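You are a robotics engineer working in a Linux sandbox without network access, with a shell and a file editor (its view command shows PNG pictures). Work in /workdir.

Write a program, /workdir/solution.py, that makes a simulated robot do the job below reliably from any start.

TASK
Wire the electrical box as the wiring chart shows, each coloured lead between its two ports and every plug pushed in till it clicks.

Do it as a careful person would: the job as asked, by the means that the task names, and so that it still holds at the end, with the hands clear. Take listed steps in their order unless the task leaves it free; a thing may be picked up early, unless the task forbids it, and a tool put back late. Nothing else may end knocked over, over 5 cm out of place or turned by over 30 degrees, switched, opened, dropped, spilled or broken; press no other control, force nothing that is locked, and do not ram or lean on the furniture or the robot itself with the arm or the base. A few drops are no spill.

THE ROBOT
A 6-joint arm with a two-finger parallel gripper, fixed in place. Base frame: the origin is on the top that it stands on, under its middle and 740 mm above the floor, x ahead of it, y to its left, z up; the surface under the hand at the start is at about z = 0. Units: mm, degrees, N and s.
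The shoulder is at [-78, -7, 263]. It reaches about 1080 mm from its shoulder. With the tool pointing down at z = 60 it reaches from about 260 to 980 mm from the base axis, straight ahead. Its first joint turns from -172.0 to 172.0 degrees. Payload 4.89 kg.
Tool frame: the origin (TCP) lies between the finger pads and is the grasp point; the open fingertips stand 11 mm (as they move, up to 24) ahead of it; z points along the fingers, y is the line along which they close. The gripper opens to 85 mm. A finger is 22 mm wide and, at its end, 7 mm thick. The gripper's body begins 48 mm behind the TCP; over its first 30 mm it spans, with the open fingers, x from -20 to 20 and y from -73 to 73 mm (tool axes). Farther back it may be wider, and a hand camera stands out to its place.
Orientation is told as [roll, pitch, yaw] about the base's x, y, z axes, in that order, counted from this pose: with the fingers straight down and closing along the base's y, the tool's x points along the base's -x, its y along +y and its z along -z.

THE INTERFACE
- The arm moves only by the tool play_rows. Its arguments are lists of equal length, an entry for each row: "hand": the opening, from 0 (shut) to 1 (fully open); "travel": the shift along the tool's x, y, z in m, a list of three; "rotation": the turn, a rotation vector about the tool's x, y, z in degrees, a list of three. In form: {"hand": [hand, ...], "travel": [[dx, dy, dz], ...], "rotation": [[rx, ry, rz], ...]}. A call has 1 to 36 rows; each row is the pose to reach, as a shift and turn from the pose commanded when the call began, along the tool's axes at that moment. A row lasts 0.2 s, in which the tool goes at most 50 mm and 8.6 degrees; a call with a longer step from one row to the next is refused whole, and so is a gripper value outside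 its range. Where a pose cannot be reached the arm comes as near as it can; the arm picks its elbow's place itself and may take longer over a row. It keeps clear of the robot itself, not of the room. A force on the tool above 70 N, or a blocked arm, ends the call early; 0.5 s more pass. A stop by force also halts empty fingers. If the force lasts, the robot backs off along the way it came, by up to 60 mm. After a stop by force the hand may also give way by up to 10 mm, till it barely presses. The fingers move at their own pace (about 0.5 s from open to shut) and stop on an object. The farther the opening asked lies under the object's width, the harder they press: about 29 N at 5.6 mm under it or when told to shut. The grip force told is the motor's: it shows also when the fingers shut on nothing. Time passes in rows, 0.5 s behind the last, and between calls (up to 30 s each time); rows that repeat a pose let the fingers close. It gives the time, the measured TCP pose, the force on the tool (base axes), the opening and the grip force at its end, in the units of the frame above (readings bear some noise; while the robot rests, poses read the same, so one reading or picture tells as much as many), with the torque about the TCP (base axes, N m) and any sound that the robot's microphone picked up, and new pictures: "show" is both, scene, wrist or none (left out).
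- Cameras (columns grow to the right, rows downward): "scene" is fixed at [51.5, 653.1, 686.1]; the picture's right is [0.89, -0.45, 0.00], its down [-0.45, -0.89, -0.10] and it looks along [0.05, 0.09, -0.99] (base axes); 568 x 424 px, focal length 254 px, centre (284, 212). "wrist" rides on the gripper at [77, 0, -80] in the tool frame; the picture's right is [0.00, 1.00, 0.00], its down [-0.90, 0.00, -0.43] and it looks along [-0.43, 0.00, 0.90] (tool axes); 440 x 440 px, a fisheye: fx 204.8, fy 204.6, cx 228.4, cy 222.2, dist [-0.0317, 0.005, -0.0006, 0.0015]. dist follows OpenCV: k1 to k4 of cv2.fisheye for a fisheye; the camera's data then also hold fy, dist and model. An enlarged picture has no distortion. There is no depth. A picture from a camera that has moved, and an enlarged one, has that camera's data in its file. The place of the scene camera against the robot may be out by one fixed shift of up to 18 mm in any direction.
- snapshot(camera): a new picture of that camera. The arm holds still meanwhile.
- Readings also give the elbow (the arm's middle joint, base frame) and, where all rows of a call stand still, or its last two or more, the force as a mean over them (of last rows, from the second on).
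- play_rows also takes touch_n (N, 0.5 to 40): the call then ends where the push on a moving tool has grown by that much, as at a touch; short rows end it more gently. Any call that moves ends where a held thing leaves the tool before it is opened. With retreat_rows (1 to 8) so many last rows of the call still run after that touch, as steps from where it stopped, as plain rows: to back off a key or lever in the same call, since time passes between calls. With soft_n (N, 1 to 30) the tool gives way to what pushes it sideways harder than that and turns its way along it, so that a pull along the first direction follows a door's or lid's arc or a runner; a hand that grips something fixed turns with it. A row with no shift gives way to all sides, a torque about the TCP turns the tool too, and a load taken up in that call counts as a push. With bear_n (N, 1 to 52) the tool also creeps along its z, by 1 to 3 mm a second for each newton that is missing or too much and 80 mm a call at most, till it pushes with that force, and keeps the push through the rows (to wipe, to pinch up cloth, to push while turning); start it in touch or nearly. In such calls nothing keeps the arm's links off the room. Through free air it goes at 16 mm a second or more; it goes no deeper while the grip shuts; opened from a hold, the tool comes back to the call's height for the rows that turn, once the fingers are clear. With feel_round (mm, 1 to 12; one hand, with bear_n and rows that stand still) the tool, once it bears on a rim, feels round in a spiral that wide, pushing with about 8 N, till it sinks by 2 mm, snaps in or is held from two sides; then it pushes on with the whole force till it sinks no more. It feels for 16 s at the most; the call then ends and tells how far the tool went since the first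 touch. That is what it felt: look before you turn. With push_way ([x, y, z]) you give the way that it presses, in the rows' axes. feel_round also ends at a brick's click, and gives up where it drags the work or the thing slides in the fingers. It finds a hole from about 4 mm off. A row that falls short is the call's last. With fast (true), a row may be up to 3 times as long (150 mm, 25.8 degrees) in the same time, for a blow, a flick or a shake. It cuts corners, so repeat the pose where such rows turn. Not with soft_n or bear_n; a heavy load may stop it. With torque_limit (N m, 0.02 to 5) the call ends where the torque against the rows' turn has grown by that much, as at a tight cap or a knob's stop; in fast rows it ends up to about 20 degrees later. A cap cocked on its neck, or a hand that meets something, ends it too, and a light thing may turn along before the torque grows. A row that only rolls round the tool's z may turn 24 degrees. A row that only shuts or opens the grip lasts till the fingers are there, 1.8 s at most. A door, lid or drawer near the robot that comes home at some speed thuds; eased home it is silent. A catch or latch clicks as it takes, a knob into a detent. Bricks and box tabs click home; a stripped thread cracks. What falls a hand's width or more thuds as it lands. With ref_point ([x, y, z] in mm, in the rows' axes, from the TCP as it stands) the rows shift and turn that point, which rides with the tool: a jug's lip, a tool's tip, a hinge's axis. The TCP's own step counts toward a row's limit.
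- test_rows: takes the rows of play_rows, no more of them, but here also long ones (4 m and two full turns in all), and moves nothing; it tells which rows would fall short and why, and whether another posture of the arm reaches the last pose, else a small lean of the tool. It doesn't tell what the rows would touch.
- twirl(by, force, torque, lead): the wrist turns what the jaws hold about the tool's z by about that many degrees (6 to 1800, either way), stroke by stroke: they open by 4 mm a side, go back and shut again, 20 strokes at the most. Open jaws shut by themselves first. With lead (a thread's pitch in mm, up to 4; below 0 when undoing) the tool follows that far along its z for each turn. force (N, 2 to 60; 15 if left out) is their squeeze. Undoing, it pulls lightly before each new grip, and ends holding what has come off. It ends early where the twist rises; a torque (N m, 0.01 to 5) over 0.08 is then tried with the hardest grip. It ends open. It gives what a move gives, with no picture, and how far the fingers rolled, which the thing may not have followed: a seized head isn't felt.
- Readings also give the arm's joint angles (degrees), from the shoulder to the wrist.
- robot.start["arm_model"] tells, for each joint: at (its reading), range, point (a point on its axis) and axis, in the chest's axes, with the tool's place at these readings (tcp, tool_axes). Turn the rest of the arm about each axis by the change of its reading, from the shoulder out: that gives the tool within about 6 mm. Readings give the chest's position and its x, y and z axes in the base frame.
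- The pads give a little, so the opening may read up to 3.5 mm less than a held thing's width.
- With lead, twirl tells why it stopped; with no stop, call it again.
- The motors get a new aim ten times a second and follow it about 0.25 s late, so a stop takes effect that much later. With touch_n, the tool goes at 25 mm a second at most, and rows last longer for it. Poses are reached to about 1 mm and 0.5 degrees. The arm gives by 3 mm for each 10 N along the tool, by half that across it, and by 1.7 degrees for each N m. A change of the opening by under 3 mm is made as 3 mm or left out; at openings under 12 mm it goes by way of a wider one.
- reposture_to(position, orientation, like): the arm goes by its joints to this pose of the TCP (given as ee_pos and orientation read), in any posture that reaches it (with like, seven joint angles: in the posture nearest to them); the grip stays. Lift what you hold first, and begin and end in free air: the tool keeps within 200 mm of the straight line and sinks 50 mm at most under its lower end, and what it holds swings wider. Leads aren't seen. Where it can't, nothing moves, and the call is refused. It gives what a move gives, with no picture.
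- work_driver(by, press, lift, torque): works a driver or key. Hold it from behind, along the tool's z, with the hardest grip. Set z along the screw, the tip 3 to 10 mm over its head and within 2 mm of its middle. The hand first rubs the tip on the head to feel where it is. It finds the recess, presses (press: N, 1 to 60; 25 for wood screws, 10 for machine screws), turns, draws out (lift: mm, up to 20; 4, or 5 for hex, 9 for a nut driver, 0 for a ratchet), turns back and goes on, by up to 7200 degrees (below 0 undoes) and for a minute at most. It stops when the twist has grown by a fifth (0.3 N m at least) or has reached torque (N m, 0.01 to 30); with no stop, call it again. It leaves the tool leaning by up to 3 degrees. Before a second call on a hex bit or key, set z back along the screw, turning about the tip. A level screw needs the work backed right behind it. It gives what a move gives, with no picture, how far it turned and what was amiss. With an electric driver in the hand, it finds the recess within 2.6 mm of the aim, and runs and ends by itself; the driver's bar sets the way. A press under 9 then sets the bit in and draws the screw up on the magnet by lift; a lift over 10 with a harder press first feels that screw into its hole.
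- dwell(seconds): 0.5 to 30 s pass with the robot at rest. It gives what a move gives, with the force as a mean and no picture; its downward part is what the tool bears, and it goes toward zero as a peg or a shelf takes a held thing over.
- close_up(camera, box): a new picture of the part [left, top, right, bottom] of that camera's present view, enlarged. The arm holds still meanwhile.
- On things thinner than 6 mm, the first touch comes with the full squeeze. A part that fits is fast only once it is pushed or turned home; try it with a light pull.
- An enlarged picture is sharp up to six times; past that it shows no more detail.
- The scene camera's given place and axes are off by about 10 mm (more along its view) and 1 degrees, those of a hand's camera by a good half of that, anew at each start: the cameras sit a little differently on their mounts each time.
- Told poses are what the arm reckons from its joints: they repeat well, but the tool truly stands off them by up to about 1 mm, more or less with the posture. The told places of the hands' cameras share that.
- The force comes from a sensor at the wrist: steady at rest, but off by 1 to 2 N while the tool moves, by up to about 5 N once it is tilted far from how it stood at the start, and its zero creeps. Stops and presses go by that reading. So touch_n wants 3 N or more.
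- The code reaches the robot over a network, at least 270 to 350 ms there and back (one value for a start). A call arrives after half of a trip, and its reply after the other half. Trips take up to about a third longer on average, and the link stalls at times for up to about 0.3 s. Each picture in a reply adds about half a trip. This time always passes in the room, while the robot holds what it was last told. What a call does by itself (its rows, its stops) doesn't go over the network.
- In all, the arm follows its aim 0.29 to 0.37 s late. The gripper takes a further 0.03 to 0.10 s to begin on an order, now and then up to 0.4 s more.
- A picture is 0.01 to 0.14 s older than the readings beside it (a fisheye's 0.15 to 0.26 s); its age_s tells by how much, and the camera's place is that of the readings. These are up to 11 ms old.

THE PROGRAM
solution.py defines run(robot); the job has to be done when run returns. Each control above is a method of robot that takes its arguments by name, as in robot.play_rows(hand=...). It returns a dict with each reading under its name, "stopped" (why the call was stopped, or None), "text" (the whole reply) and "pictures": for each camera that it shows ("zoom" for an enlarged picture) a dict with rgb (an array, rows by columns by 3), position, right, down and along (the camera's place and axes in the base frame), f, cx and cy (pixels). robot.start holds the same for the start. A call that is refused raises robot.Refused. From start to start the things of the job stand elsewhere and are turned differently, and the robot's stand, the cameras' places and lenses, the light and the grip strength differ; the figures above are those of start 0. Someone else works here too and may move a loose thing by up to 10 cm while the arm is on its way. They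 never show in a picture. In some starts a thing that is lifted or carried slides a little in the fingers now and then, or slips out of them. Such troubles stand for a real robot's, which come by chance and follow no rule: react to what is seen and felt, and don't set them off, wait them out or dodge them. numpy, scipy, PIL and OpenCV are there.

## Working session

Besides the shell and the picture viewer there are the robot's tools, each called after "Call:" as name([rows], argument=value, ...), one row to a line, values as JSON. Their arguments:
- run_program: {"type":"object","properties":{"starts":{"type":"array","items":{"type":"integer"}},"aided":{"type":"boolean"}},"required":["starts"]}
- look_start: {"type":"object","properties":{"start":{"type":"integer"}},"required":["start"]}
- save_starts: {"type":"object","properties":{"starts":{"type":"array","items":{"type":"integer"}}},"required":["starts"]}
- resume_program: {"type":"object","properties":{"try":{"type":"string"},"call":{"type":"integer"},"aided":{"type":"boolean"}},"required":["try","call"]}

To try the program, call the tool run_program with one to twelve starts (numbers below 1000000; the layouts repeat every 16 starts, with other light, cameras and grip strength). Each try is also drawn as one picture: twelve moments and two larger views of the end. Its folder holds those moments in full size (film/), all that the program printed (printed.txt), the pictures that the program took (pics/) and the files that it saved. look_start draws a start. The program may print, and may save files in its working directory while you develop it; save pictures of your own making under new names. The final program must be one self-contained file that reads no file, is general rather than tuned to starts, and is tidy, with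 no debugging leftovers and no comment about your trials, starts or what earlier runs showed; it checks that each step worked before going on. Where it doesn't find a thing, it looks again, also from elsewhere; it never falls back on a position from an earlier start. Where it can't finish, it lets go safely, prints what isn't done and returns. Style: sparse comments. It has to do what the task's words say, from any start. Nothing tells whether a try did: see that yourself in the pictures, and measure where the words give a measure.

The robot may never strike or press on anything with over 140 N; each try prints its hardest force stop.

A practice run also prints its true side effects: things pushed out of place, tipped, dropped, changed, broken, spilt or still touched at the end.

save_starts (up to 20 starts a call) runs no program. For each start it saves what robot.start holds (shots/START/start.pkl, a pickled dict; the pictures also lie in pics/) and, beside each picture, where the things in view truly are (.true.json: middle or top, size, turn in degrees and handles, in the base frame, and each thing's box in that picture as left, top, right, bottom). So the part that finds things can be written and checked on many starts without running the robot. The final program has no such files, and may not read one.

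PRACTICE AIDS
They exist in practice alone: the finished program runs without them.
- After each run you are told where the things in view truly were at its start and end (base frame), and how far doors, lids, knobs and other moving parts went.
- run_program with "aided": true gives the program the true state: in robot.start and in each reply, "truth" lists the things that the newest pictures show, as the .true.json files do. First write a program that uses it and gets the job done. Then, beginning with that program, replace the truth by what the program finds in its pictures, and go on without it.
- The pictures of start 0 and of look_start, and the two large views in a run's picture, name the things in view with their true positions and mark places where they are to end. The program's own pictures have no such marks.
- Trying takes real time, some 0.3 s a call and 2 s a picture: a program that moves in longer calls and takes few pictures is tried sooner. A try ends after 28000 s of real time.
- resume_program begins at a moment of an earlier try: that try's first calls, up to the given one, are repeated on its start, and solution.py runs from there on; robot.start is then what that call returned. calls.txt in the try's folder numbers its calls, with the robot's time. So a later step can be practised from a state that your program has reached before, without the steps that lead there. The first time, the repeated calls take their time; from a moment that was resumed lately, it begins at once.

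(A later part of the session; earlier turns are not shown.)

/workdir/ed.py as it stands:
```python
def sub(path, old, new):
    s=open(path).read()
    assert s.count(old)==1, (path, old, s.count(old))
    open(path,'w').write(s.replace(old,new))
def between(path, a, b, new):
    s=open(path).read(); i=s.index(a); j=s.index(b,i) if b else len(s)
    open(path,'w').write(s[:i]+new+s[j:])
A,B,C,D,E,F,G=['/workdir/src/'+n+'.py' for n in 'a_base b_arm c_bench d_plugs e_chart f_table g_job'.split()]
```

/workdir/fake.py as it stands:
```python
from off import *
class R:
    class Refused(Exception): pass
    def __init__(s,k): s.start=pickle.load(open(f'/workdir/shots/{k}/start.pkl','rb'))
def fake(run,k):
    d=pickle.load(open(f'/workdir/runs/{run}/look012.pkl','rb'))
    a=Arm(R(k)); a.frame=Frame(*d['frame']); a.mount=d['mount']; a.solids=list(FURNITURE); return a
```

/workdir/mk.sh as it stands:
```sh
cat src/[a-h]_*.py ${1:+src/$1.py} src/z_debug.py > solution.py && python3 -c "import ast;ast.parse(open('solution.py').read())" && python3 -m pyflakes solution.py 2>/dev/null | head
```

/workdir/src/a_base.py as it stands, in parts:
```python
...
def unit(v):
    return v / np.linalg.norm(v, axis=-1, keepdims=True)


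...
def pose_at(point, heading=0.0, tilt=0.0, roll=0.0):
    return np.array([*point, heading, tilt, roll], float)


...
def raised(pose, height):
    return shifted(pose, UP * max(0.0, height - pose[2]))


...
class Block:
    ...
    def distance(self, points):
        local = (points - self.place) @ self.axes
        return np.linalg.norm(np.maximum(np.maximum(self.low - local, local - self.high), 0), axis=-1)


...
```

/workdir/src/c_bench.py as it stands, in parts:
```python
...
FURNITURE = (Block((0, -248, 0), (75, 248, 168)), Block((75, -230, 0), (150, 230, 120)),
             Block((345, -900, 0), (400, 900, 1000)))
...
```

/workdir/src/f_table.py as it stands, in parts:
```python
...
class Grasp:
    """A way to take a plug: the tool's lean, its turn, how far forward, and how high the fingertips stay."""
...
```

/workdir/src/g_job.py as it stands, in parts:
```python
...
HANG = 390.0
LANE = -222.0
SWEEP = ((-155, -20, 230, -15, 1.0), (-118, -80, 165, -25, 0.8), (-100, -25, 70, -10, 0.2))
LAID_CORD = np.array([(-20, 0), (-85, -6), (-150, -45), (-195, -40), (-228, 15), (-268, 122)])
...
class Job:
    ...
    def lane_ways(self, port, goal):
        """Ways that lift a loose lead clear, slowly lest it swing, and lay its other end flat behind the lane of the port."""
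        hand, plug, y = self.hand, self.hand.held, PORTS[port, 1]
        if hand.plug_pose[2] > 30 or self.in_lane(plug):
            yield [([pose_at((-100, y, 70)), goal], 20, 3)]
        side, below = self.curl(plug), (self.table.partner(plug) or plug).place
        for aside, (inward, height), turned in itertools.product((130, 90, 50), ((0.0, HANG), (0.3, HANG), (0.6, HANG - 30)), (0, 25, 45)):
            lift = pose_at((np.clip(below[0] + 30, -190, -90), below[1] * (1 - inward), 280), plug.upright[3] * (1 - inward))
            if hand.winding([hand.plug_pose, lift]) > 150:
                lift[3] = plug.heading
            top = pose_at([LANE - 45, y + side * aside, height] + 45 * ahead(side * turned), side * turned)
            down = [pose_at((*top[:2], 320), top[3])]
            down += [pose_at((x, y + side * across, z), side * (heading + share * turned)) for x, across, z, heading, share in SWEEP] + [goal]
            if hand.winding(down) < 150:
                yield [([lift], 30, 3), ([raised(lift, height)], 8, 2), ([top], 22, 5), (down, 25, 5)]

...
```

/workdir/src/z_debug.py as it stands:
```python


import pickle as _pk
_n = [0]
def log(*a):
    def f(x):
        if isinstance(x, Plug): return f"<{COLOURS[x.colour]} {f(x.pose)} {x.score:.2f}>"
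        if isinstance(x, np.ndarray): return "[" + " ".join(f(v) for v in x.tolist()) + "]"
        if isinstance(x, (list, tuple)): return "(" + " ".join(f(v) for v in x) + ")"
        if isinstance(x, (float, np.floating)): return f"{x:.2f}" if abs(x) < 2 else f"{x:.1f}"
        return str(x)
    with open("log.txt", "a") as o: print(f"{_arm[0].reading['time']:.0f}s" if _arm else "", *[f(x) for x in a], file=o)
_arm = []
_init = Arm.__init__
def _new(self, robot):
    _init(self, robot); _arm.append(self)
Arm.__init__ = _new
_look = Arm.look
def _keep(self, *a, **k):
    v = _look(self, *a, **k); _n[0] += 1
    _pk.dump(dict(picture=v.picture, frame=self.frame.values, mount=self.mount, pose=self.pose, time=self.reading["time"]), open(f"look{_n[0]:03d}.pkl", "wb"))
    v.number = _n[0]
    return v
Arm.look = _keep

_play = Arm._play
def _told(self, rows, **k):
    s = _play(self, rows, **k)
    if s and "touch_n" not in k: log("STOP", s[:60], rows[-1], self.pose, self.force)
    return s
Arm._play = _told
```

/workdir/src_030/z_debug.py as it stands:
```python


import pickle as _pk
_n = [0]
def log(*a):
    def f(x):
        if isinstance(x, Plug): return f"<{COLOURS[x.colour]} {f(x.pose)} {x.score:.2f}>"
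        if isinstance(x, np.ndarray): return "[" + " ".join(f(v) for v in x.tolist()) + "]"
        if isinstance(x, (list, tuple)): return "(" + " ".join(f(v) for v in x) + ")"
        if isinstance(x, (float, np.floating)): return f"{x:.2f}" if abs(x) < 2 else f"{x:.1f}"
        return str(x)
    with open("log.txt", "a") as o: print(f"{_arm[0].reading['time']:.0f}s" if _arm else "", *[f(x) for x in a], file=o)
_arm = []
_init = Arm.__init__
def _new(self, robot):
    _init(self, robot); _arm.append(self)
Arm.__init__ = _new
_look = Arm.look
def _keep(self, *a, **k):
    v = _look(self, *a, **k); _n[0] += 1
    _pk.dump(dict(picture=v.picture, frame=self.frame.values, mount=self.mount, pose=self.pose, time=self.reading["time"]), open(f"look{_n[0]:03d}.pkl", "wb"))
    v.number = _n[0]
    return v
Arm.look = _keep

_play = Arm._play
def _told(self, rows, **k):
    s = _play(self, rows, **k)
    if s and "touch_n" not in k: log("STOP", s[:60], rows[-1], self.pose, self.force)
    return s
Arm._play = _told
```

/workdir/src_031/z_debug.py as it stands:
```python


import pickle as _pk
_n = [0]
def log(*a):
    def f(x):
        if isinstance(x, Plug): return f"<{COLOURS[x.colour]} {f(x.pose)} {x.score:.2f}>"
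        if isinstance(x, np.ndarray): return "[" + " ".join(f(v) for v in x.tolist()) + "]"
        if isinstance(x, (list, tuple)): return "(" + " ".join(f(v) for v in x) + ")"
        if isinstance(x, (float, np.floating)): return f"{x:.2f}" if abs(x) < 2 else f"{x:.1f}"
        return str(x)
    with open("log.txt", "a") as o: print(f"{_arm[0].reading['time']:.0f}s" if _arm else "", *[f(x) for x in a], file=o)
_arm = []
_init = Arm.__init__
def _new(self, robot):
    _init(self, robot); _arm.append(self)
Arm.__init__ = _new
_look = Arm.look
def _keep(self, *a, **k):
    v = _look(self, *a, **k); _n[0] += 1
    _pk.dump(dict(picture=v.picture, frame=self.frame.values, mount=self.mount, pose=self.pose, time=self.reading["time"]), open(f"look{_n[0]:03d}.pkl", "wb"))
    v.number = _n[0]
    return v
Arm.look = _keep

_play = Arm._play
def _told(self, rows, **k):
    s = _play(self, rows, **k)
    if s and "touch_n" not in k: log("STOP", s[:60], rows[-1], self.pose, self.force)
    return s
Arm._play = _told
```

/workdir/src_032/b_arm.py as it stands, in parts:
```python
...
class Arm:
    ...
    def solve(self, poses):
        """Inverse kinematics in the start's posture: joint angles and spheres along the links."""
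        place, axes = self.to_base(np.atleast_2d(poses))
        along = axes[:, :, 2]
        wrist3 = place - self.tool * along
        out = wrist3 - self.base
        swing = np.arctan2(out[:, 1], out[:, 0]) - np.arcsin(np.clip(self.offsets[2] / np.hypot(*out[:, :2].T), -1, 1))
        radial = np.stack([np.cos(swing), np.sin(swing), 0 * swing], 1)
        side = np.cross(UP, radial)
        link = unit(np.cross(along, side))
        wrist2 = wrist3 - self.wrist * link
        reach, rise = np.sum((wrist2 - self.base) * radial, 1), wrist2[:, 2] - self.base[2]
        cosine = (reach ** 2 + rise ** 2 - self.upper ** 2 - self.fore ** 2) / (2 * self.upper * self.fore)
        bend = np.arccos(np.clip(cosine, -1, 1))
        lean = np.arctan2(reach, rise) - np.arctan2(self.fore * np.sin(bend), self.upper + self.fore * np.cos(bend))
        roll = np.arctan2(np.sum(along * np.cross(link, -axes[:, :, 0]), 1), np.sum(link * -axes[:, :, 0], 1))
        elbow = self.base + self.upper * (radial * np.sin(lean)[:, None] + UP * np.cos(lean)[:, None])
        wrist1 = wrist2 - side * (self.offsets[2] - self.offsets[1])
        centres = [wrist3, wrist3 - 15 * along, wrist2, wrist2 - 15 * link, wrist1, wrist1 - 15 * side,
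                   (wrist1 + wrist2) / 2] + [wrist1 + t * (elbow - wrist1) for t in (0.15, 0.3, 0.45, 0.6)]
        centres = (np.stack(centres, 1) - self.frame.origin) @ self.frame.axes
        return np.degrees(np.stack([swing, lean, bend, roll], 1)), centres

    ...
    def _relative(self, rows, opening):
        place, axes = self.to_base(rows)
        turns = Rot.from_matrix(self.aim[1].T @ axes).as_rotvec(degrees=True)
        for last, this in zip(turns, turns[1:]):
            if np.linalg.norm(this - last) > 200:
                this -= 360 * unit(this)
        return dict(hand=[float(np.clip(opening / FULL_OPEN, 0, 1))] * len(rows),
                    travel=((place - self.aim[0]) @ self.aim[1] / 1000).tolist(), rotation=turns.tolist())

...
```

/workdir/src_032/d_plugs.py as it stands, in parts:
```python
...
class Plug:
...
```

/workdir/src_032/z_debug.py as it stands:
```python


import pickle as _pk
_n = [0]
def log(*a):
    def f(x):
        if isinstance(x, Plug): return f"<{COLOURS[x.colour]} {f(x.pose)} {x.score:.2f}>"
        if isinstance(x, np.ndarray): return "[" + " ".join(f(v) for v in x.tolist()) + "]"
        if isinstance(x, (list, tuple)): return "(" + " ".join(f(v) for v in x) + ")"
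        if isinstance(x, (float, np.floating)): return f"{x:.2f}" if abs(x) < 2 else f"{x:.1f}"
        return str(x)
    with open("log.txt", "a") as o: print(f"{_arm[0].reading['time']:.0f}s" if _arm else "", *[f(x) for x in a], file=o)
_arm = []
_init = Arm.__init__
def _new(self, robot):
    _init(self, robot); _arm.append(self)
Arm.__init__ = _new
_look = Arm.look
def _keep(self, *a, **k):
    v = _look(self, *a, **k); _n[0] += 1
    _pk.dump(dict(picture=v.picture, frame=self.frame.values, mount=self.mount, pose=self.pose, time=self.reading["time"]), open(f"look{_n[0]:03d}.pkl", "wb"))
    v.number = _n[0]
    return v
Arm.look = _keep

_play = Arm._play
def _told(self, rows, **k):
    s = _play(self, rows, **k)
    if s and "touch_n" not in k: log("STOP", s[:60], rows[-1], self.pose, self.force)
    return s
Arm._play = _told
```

```bash
cd /workdir && grep -h -A2 Warn runs/03[2-4]*/printed.txt | head; grep -l Warn runs/03[2-4]*/printed.txt; grep -h -B3 -A3 "STOP" runs/033_start95/log.txt runs/033_start18/log.txt | cut -c1-260; python3 t30.py 032 033 034
```

```text
solution.py:42: RuntimeWarning: invalid value encountered in divide
  return v / np.linalg.norm(v, axis=-1, keepdims=True)
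All six leads are plugged in as the chart shows.
runs/032_start95/printed.txt
294s costs ((green 1.25 0 ) (white 2.2 0 ))
294s next <green [-77.4 352.1 7.0 35.5 0.00 0.00] 0.79> 5
311s examine 45 <green [-78.4 352.1 7.0 36.6 0.00 0.00] 1.11>
315s STOP stopped in row 9: the arm was blocked (upper arm on somethin [-88.4 344.9 150.0 -181.9 -30.1 -0.02] [-86.9 346.1 149.3 -283.2 -1.50 -0.10] [-0.30 -0.00 0.40]
317s STOP stopped in row 3: the arm was blocked (upper arm on somethin [-90.4 343.2 69.6 -143.4 -52.0 0.00] [-85.8 346.1 148.0 -281.8 -1.90 -0.50] [-0.40 0.20 0.50]
320s grasp <green [-78.5 352.1 7.1 36.6 0.54 -0.19] 0.44> 2.5 (0 15 0) 0 1.50 [0.00 0.00 45.0]
320s nearer 46 <green [-78.6 352.1 7.1 36.6 0.28 0.30] 0.45>
327s width 18.2 [-0.62 0.30 -0.69 0.15 -0.30 0.10] [0.36 0.01 1.08]
--
372s costs ((green 4.4 0 ) (blue 0.07 0 ))
372s next <blue [-63.3 -293.8 7.0 -15.5 0.00 0.00] 0.94> 3
380s examine 53 <blue [-63.5 -294.3 7.0 -15.1 0.00 0.00] 1.06>
384s STOP out of reach [-74.7 -291.4 75.8 -15.1 35.0 0.00] [-74.5 -292.1 87.7 -14.8 35.0 0.08] [-0.60 -0.10 -0.70]
386s grasp <blue [-63.6 -294.3 7.2 -15.1 0.97 -0.19] 0.48> 0.46 (0 41 0) -1.50 5.2 [0.00 0.00 45.0]
386s nearer 54 <blue [-63.5 -294.2 7.0 -15.2 0.40 -0.55] 0.47>
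392s width 18.1 [-0.08 -0.89 -0.40 -0.20 0.20 -0.15] [-1.13 1.06 -0.95]
flip 0
0 60 6 snap 5 rim 1 in-noclick 0
60 100 51 snap 50 rim 1 in-noclick 0
100 130 9 snap 8 rim 1 in-noclick 0
130 160 99 snap 97 rim 1 in-noclick 1
160 190 84 snap 83 rim 1 in-noclick 0
190 230 3 snap 3 rim 0 in-noclick 0
230 400 0 snap 0 rim 0 in-noclick 0
flip 180
0 60 0 snap 0 rim 0 in-noclick 0
60 100 2 snap 0 rim 2 in-noclick 0
100 130 2 snap 0 rim 1 in-noclick 1
130 160 10 snap 3 rim 7 in-noclick 0
160 190 1 snap 0 rim 1 in-noclick 0
190 230 0 snap 0 rim 0 in-noclick 0
230 400 0 snap 0 rim 0 in-noclick 0
03280 153s 0 0.0 75 -5.6 4.2 35.3 -18.6 True 0.6
03280 398s 0 0.0 58 -6.2 4.7 28.0 -18.4 True 0.4
03280 645s 0 0.0 70 -6.2 4.2 34.7 -18.2 True 0.4
03280 747s 0 0.0 91 -7.4 4.1 28.5 -18.7 True 0.6
03281 89s 0 0.0 72 -4.7 4.6 24.9 -17.6 True 1.6
03281 316s 0 180.0 141 -3.2 3.1 -49.8 -27.2 False 1.6
03281 766s 0 0.0 76 -4.7 4.2 33.8 -19.1 True 0.8
03281 817s 0 0.0 64 -5.6 4.4 35.2 -19.8 True 0.8
03281 870s 0 0.0 63 -5.3 4.4 35.2 -19.2 True 0.3
03281 968s 0 180.0 113 -3.7 3.7 -29.7 -27.2 False 0.4
03282 434s 0 0.0 84 -5.6 4.0 36.3 -19.1 True -0.4
03282 497s 0 0.0 68 -9.7 4.1 41.0 -19.1 True 1.1
03282 712s 0 0.0 57 -5.1 4.6 35.4 -17.9 True 1.0
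03282 812s 0 0.0 66 -4.8 4.3 35.0 -24.5 False 1.2
03282 884s 0 0.0 68 -4.1 4.5 25.9 -18.3 True 0.8
03283 274s 0 0.0 70 -5.8 4.3 34.7 -17.9 True 0.7
03283 377s 0 0.0 73 -5.5 4.3 34.6 -19.1 True 0.8
03283 625s 0 0.0 76 -5.2 4.2 35.6 -18.9 True 1.3
03284 92s 0 0.0 78 -5.1 4.1 34.9 -19.3 True 1.1
03284 285s 0 0.0 77 -5.5 4.2 34.8 -18.8 True 1.6
03284 412s 0 0.0 65 -9.7 4.2 40.9 -19.0 True 1.5
03284 924s 0 180.0 81 -5.5 4.2 -31.8 -26.4 False 1.8
03284 1001s 0 0.0 78 -6.0 4.1 35.3 -18.8 True 1.1
03285 348s 0 0.0 63 -5.3 4.5 30.9 -18.6 True 1.5
03285 458s 0 0.0 80 -4.6 4.0 36.4 -19.1 True 11.6
03286 355s 0 0.0 65 -5.5 4.4 35.1 -19.3 True 1.5
03286 566s 0 0.0 64 -5.6 4.4 35.1 -18.9 True 1.1
03286 679s 0 180.0 137 -4.7 3.2 -34.8 -27.1 False 1.5
03286 819s 0 180.0 133 -5.0 3.2 -41.0 -26.2 False -1.8
03286 1221s 0 0.0 153 -4.6 3.2 27.7 -16.7 False -2.0
03287 283s 0 0.0 60 -10.2 4.3 40.5 -19.3 True 1.6
03287 467s 0 0.0 80 -5.0 4.2 34.4 -19.5 True 0.6
03287 569s 0 0.0 76 -5.2 4.2 35.0 -19.0 True 1.4
03287 731s 0 180.0 164 -3.9 2.9 -35.0 -22.8 False -0.2
03288 427s 0 0.0 84 -4.8 4.1 34.7 -19.2 True -0.5
03288 527s 0 0.0 86 -4.7 4.0 35.1 -18.1 True -0.9
03288 671s 0 0.0 96 -6.4 3.8 35.4 -18.4 True 1.0
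03293 153s 0 0.0 71 -5.4 4.3 34.2 -18.6 True 2.0
03293 687s 0 180.0 124 -4.9 3.3 -41.1 -21.5 False -4.9
03294 335s 0 0.0 72 -9.0 4.1 41.1 -19.0 True 0.5
03294 430s 0 0.0 76 -5.7 4.2 34.0 -19.4 True -7.7
03294 583s 0 0.0 76 -5.1 4.2 34.6 -19.9 True 1.6
03294 772s 0 180.0 151 -4.0 3.0 -34.9 -24.3 False 0.8
03295 156s 0 0.0 82 -5.1 4.1 34.4 -19.4 True 0.8
03295 429s 0 180.0 153 -4.3 2.9 -41.0 -26.4 False 0.3
03316 277s 0 0.0 63 -5.9 4.6 28.0 -18.5 True 0.4
03316 340s 0 0.0 69 -10.1 4.1 40.8 -18.2 True 1.1
03317 128s 0 180.0 99 -5.9 3.7 -39.4 -25.5 False 2.0
03317 930s 0 0.0 90 -5.6 4.1 28.5 -18.9 True 5.3
03317 1169s 0 180.0 156 -4.4 2.8 -40.9 -25.4 False 2.0
03318 424s 0 0.0 71 -5.1 4.2 41.1 -18.9 True 1.0
03319 151s 0 0.0 159 -3.9 2.9 34.9 -24.2 False 0.8
03319 286s 0 0.0 81 -6.0 4.1 34.8 -18.1 True 0.2
03319 520s 0 0.0 181 -2.4 2.7 29.8 -23.9 False 4.0
03320 92s 0 0.0 76 -6.1 4.2 35.3 -18.7 True 0.6
03320 284s 0 0.0 76 -5.3 4.2 34.8 -18.0 True 1.8
03320 345s 0 0.0 77 -5.7 4.1 35.2 -20.5 True 0.6
03320 410s 0 0.0 58 -10.9 4.2 44.0 -19.2 True 1.6
03320 519s 0 0.0 82 -4.8 4.0 36.0 -18.7 True -9.1
03321 350s 0 0.0 72 -4.7 4.3 30.9 -18.7 True 1.3
03326 501s 0 0.0 79 -5.8 4.1 35.5 -18.4 True 11.6
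03327 224s 0 0.0 73 -5.5 4.3 32.9 -18.8 True 0.6
03395 154s 0 0.0 78 -5.4 4.1 34.3 -22.2 True 1.1
03400 374s 0 0.0 49 -5.7 4.7 34.9 -18.4 True 1.3
03401 91s 0 0.0 73 -5.3 4.2 35.0 -19.7 True 1.3
03402 646s 0 0.0 63 -9.6 4.3 38.7 -19.0 True 0.8
03403 211s 0 0.0 59 -11.0 4.1 40.8 -27.6 False 1.7
03403 320s 0 0.0 90 -5.5 4.3 23.1 -17.6 True 0.9
03496 88s 0 0.0 119 -4.7 3.5 35.0 -25.1 False 1.3
03496 409s 0 0.0 52 -6.4 4.9 24.7 -18.2 True 0.1
03497 94s 0 180.0 156 -4.4 2.9 -41.0 -26.5 False 2.0
03497 324s 0 0.0 73 -5.9 4.2 34.4 -18.9 True 1.7
03498 219s 0 0.0 87 -6.3 3.9 34.8 -18.9 True 0.8
```

```bash
cd /workdir && awk '$2>300 && $2<321' runs/033_start95/calls.txt; ls runs/033_start95/ | grep -v look; cat > src/x_t2.py <<'EOF'


def run(robot):
    print(robot.start["text"])
EOF
sh mk.sh x_t2; grep -l blocked runs/*/log.txt
```

```text
162 303.5 s play_rows
163 308.7 s play_rows
164 311.2 s play_rows
165 311.6 s close_up
166 312.5 s test_rows
167 315.1 s play_rows
168 315.5 s test_rows
169 316.8 s play_rows
170 317.1 s test_rows
171 320.5 s play_rows
172 320.9 s close_up
calls.txt
film
film.png
log.txt
pics
printed.txt
solution.py
runs/025_start22/log.txt
runs/030_start63/log.txt
runs/031_start63/log.txt
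runs/031_start68/log.txt
runs/032_start95/log.txt
runs/033_start95/log.txt
```

Call:
resume_program(try="033_start95", call=167)

```text
start 95: the program ran to its end; ended at 315 s after 0 calls; force stops 0; side effects: none; picture: runs/037_start95/film.png
truly, at the start (base frame, mm): green lead middle [327.0, -223.0, 3.0]; green plug middle [245.0, -154.0, 7.0], turned 37.0 degrees; green plug middle [287.0, -123.0, 7.0], turned 37.0 degrees; red lead middle [424.0, -315.0, 3.0]; red plug middle [379.0, -218.0, 7.0], turned 11.0 degrees; red plug middle [430.0, -208.0, 7.0], turned 11.0 degrees; orange lead middle [545.0, -245.0, 3.0]; orange plug middle [488.0, -155.0, 7.0], turned 21.0 degrees; orange plug middle [536.0, -138.0, 7.0], turned 17.0 degrees; yellow lead middle [625.0, -282.0, 3.0]; yellow plug middle [615.0, -179.0, 7.0], turned -9.0 degrees; yellow plug middle [661.0, -180.0, 7.0], turned -11.0 degrees; blue lead middle [815.0, -279.0, 3.0]; blue plug middle [771.0, -180.0, 7.0], turned 13.0 degrees; blue plug middle [821.0, -172.0, 7.0], turned 10.0 degrees; white lead middle [945.0, -311.0, 3.0]
truly, at the end (base frame, mm): green lead middle [327.0, -223.0, 3.0]; green plug middle [245.0, -154.0, 7.0], turned 37.0 degrees; green plug middle [287.0, -123.0, 7.0], turned 37.0 degrees; red lead middle [486.0, -237.0, 11.0]; red plug middle [504.0, -91.0, 40.0], turned 0.0 degrees; red plug middle [592.0, -336.0, 7.0], turned -117.0 degrees; orange lead middle [678.0, -237.0, 12.0]; orange plug middle [696.0, -91.0, 40.0], turned 0.0 degrees; orange plug middle [787.0, -329.0, 7.0], turned -111.0 degrees; yellow lead middle [421.0, -234.0, 13.0]; yellow plug middle [440.0, -91.0, 40.0], turned 0.0 degrees; yellow plug middle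 [531.0, -323.0, 7.0], turned -112.0 degrees; blue lead middle [619.0, -239.0, 11.0]; blue plug middle [632.0, -91.0, 40.0], turned 0.0 degrees; blue plug middle [732.0, -328.0, 7.0], turned -108.0 degrees; white plug middle [887.0, -224.0, 7.0], turned 22.0 degrees
time: 315.1
ee_pos: [254.2, -166.0, 149.8]
orientation: [-0.1, 1.5, 166.6]
ft_force: [0.0, -0.3, 0.4]
torque: [0.05, 0.0, 0.0]
grip_width: 28.1
gripper_force: 0.1
joint angles: [-73.7, -26.2, 0.0, 156.5, 131.0, 88.7, 119.7]
elbow: [13.9, 182.0, 645.1]
joints allow a turn about the tool's z of: [50.0, -290.0]
the upper arm leant on something, up to 32 N
chest position: [-0.0, 0.1, 263.1]
chest axes: [[1.0, 0.0, 0.0002], [0.0, 1.0, 0.0003], [-0.0002, -0.0003, 1.0]]
stops so far: 1
stopped in row 9: the arm was blocked (upper arm on something outside); the commanded pose is now the measured one
```

```bash
cd /workdir && sh mk.sh; grep -H blocked runs/*/log.txt | cut -c1-220; ls -d runs/037*
```

```text
runs/025_start22/log.txt:772s STOP stopped in row 6: the arm was blocked (forearm on something  [-207.8 -72.2 93.9 -174.8 41.0 52.0] [-217.7 -71.1 95.2 -175.6 41.0 52.0] [1.70 -0.10 1.30]
runs/025_start22/log.txt:780s STOP stopped in row 4: the arm was blocked (forearm on something  [-190.3 -42.2 116.1 -175.6 41.0 52.0] [-218.6 -62.8 101.9 -176.2 41.1 52.3] [1.40 0.10 1.90]
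runs/025_start22/log.txt:788s STOP stopped in row 3: the arm was blocked (forearm on something  [-190.9 -34.1 122.7 -176.2 41.1 52.3] [-220.5 -60.6 105.4 -176.7 41.3 52.5] [1.60 0.40 1.10]
runs/025_start22/log.txt:796s STOP stopped in row 3: the arm was blocked (forearm on something  [-192.4 -32.1 126.0 -176.7 41.3 52.5] [-234.5 -61.5 108.4 -177.2 41.3 52.8] [2.6 0.70 1.20]
runs/025_start22/log.txt:805s STOP stopped in row 5: the arm was blocked (forearm on something  [-206.2 -33.2 128.9 -177.2 41.3 52.8] [-237.8 -51.5 125.4 -177.8 41.2 53.3] [2.3 0.70 0.90]
runs/025_start22/log.txt:920s STOP stopped in row 21: the arm was blocked; the commanded pose i [128.2 309.8 384.5 109.5 41.2 53.3] [124.2 307.0 384.3 100.8 41.6 53.1] [0.80 0.60 0.30]
runs/030_start63/log.txt:330s STOP stopped in row 10: the arm was blocked (upper arm on somethi [-87.2 344.8 150.0 -181.6 -30.2 -0.04] [-86.1 345.2 148.6 -278.2 -2.4 -0.50] [0.10 0.60 0.20]
runs/030_start63/log.txt:332s STOP stopped in row 3: the arm was blocked (upper arm on somethin [-89.2 343.1 69.6 -143.2 -52.0 0.00] [-85.4 345.3 148.1 -276.1 -2.8 -0.90] [-0.50 0.60 0.00]
runs/031_start63/log.txt:381s STOP stopped in row 9: the arm was blocked (upper arm on somethin [-87.4 344.9 150.0 -181.6 -30.2 0.06] [-86.3 347.3 149.3 -281.8 -1.70 -0.10] [-0.30 0.30 0.40]
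runs/031_start63/log.txt:382s STOP stopped in row 3: the arm was blocked (upper arm on somethin [-89.1 343.0 69.6 -143.4 -52.0 0.00] [-85.5 346.9 148.0 -280.3 -2.2 -0.60] [-0.30 0.30 1.00]
runs/031_start68/log.txt:366s STOP stopped in row 12: the arm was blocked; the commanded pose i [-125.6 -159.5 49.5 -142.2 77.6 -0.02] [-95.8 -160.4 59.0 -70.1 66.4 -0.20] [-0.70 0.50 0.10]
runs/031_start68/log.txt:368s STOP stopped in row 3: the arm was blocked (forearm on something  [-155.8 -159.8 66.9 -209.7 88.3 0.17] [-99.9 -161.9 64.3 -73.3 67.3 -0.54] [-0.70 1.10 1.30]
runs/032_start95/log.txt:314s STOP stopped in row 9: the arm was blocked (upper arm on somethin [-88.6 344.6 150.0 -181.6 -30.2 0.02] [-86.7 344.6 149.1 -280.6 -2.0 -0.40] [-0.20 0.10 0.40]
runs/032_start95/log.txt:316s STOP stopped in row 3: the arm was blocked (upper arm on somethin [-90.5 343.2 69.6 -143.5 -52.0 0.00] [-86.3 344.7 148.0 -279.2 -2.5 -0.80] [-0.30 0.20 0.40]
runs/033_start95/log.txt:315s STOP stopped in row 9: the arm was blocked (upper arm on somethin [-88.4 344.9 150.0 -181.9 -30.1 -0.02] [-86.9 346.1 149.3 -283.2 -1.50 -0.10] [-0.30 -0.00 0.40]
runs/033_start95/log.txt:317s STOP stopped in row 3: the arm was blocked (upper arm on somethin [-90.4 343.2 69.6 -143.4 -52.0 0.00] [-85.8 346.1 148.0 -281.8 -1.90 -0.50] [-0.40 0.20 0.50]
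runs/037_start95
```

```bash
cd /workdir && cat > e1.py <<'EOF'
from ed import *
sub(B, """                   (wrist1 + wrist2) / 2] + [wrist1 + t * (elbow - wrist1) for t in (0.15, 0.3, 0.45, 0.6)]
""", """                   (wrist1 + wrist2) / 2, elbow + side * self.offsets[0]]
        centres += [wrist1 + t * (elbow - wrist1) for t in (0.15, 0.3, 0.45, 0.6, 1.0)]
""")
sub(B, """            if np.linalg.norm(this - last) > 200:
                this -= 360 * unit(this)
""", """            if np.linalg.norm(this - last) > 200:
                this -= 360 * unit(this if this.any() else -last)
""")
sub(G, "LANE = -222.0\nSWEEP = ((-155, -20, 230, -15, 1.0), (-118, -80, 165, -25, 0.8)", "LANE = -258.0\nSWEEP = ((-152, -22, 230, -15, 1.0), (-116, -85, 165, -25, 0.8)")
sub(G, "[LANE - 45, y + side * aside, height]", "[LANE, y + side * aside, height]")
sub(G, "down = [pose_at((*top[:2], 320), top[3])]", "down = [pose_at((top[0] + 4, top[1] - side * 8, 324), top[3])]")
EOF
python3 e1.py; cat > t37.py <<'EOF'
from fake import *
import re
for r in sorted(glob.glob('runs/03[0-4]*')):
    run=os.path.basename(r); k=int(run.split('start')[1])%16
    try: a=fake(run,k)
    except Exception as e: continue
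    wall=FURNITURE[2]
    for l in open(r+'/log.txt'):
        m=re.match(r'(\d+)s grasp <(\w+) \[(.*?)\] .*?> \S+ \((.*?)\) (\S+) (\S+)',l)
        if m:
            p=Plug(0,[float(x) for x in m[3].split()]); f,t,ro=[float(x) for x in m[4].split()]
            pose=Grasp(t,ro,f,float(m[5]),float(m[6])).pose(p)
            d=wall.distance(a.solve([pose,raised(pose,150)])[1]).min(1)-58
            if d.min()<25: print(run,m[1],m[2],p.pose.round()[:4],m[4],d.round())
a=fake('033_start95',15); print(FURNITURE[2].distance(a.solve([-86.9,346.1,149.3,-283.2,-1.5,0])[1]).min()-58,FURNITURE[2].distance(a.solve([-86.1,345.2,148.6,-278.2,-2.4,0])[1]).min()-58)
EOF
python3 t37.py
```

```text
-10.783768775900967 -13.480475255109468
```

```bash
cd /workdir && sh mk.sh
```

```text
(no output)
```

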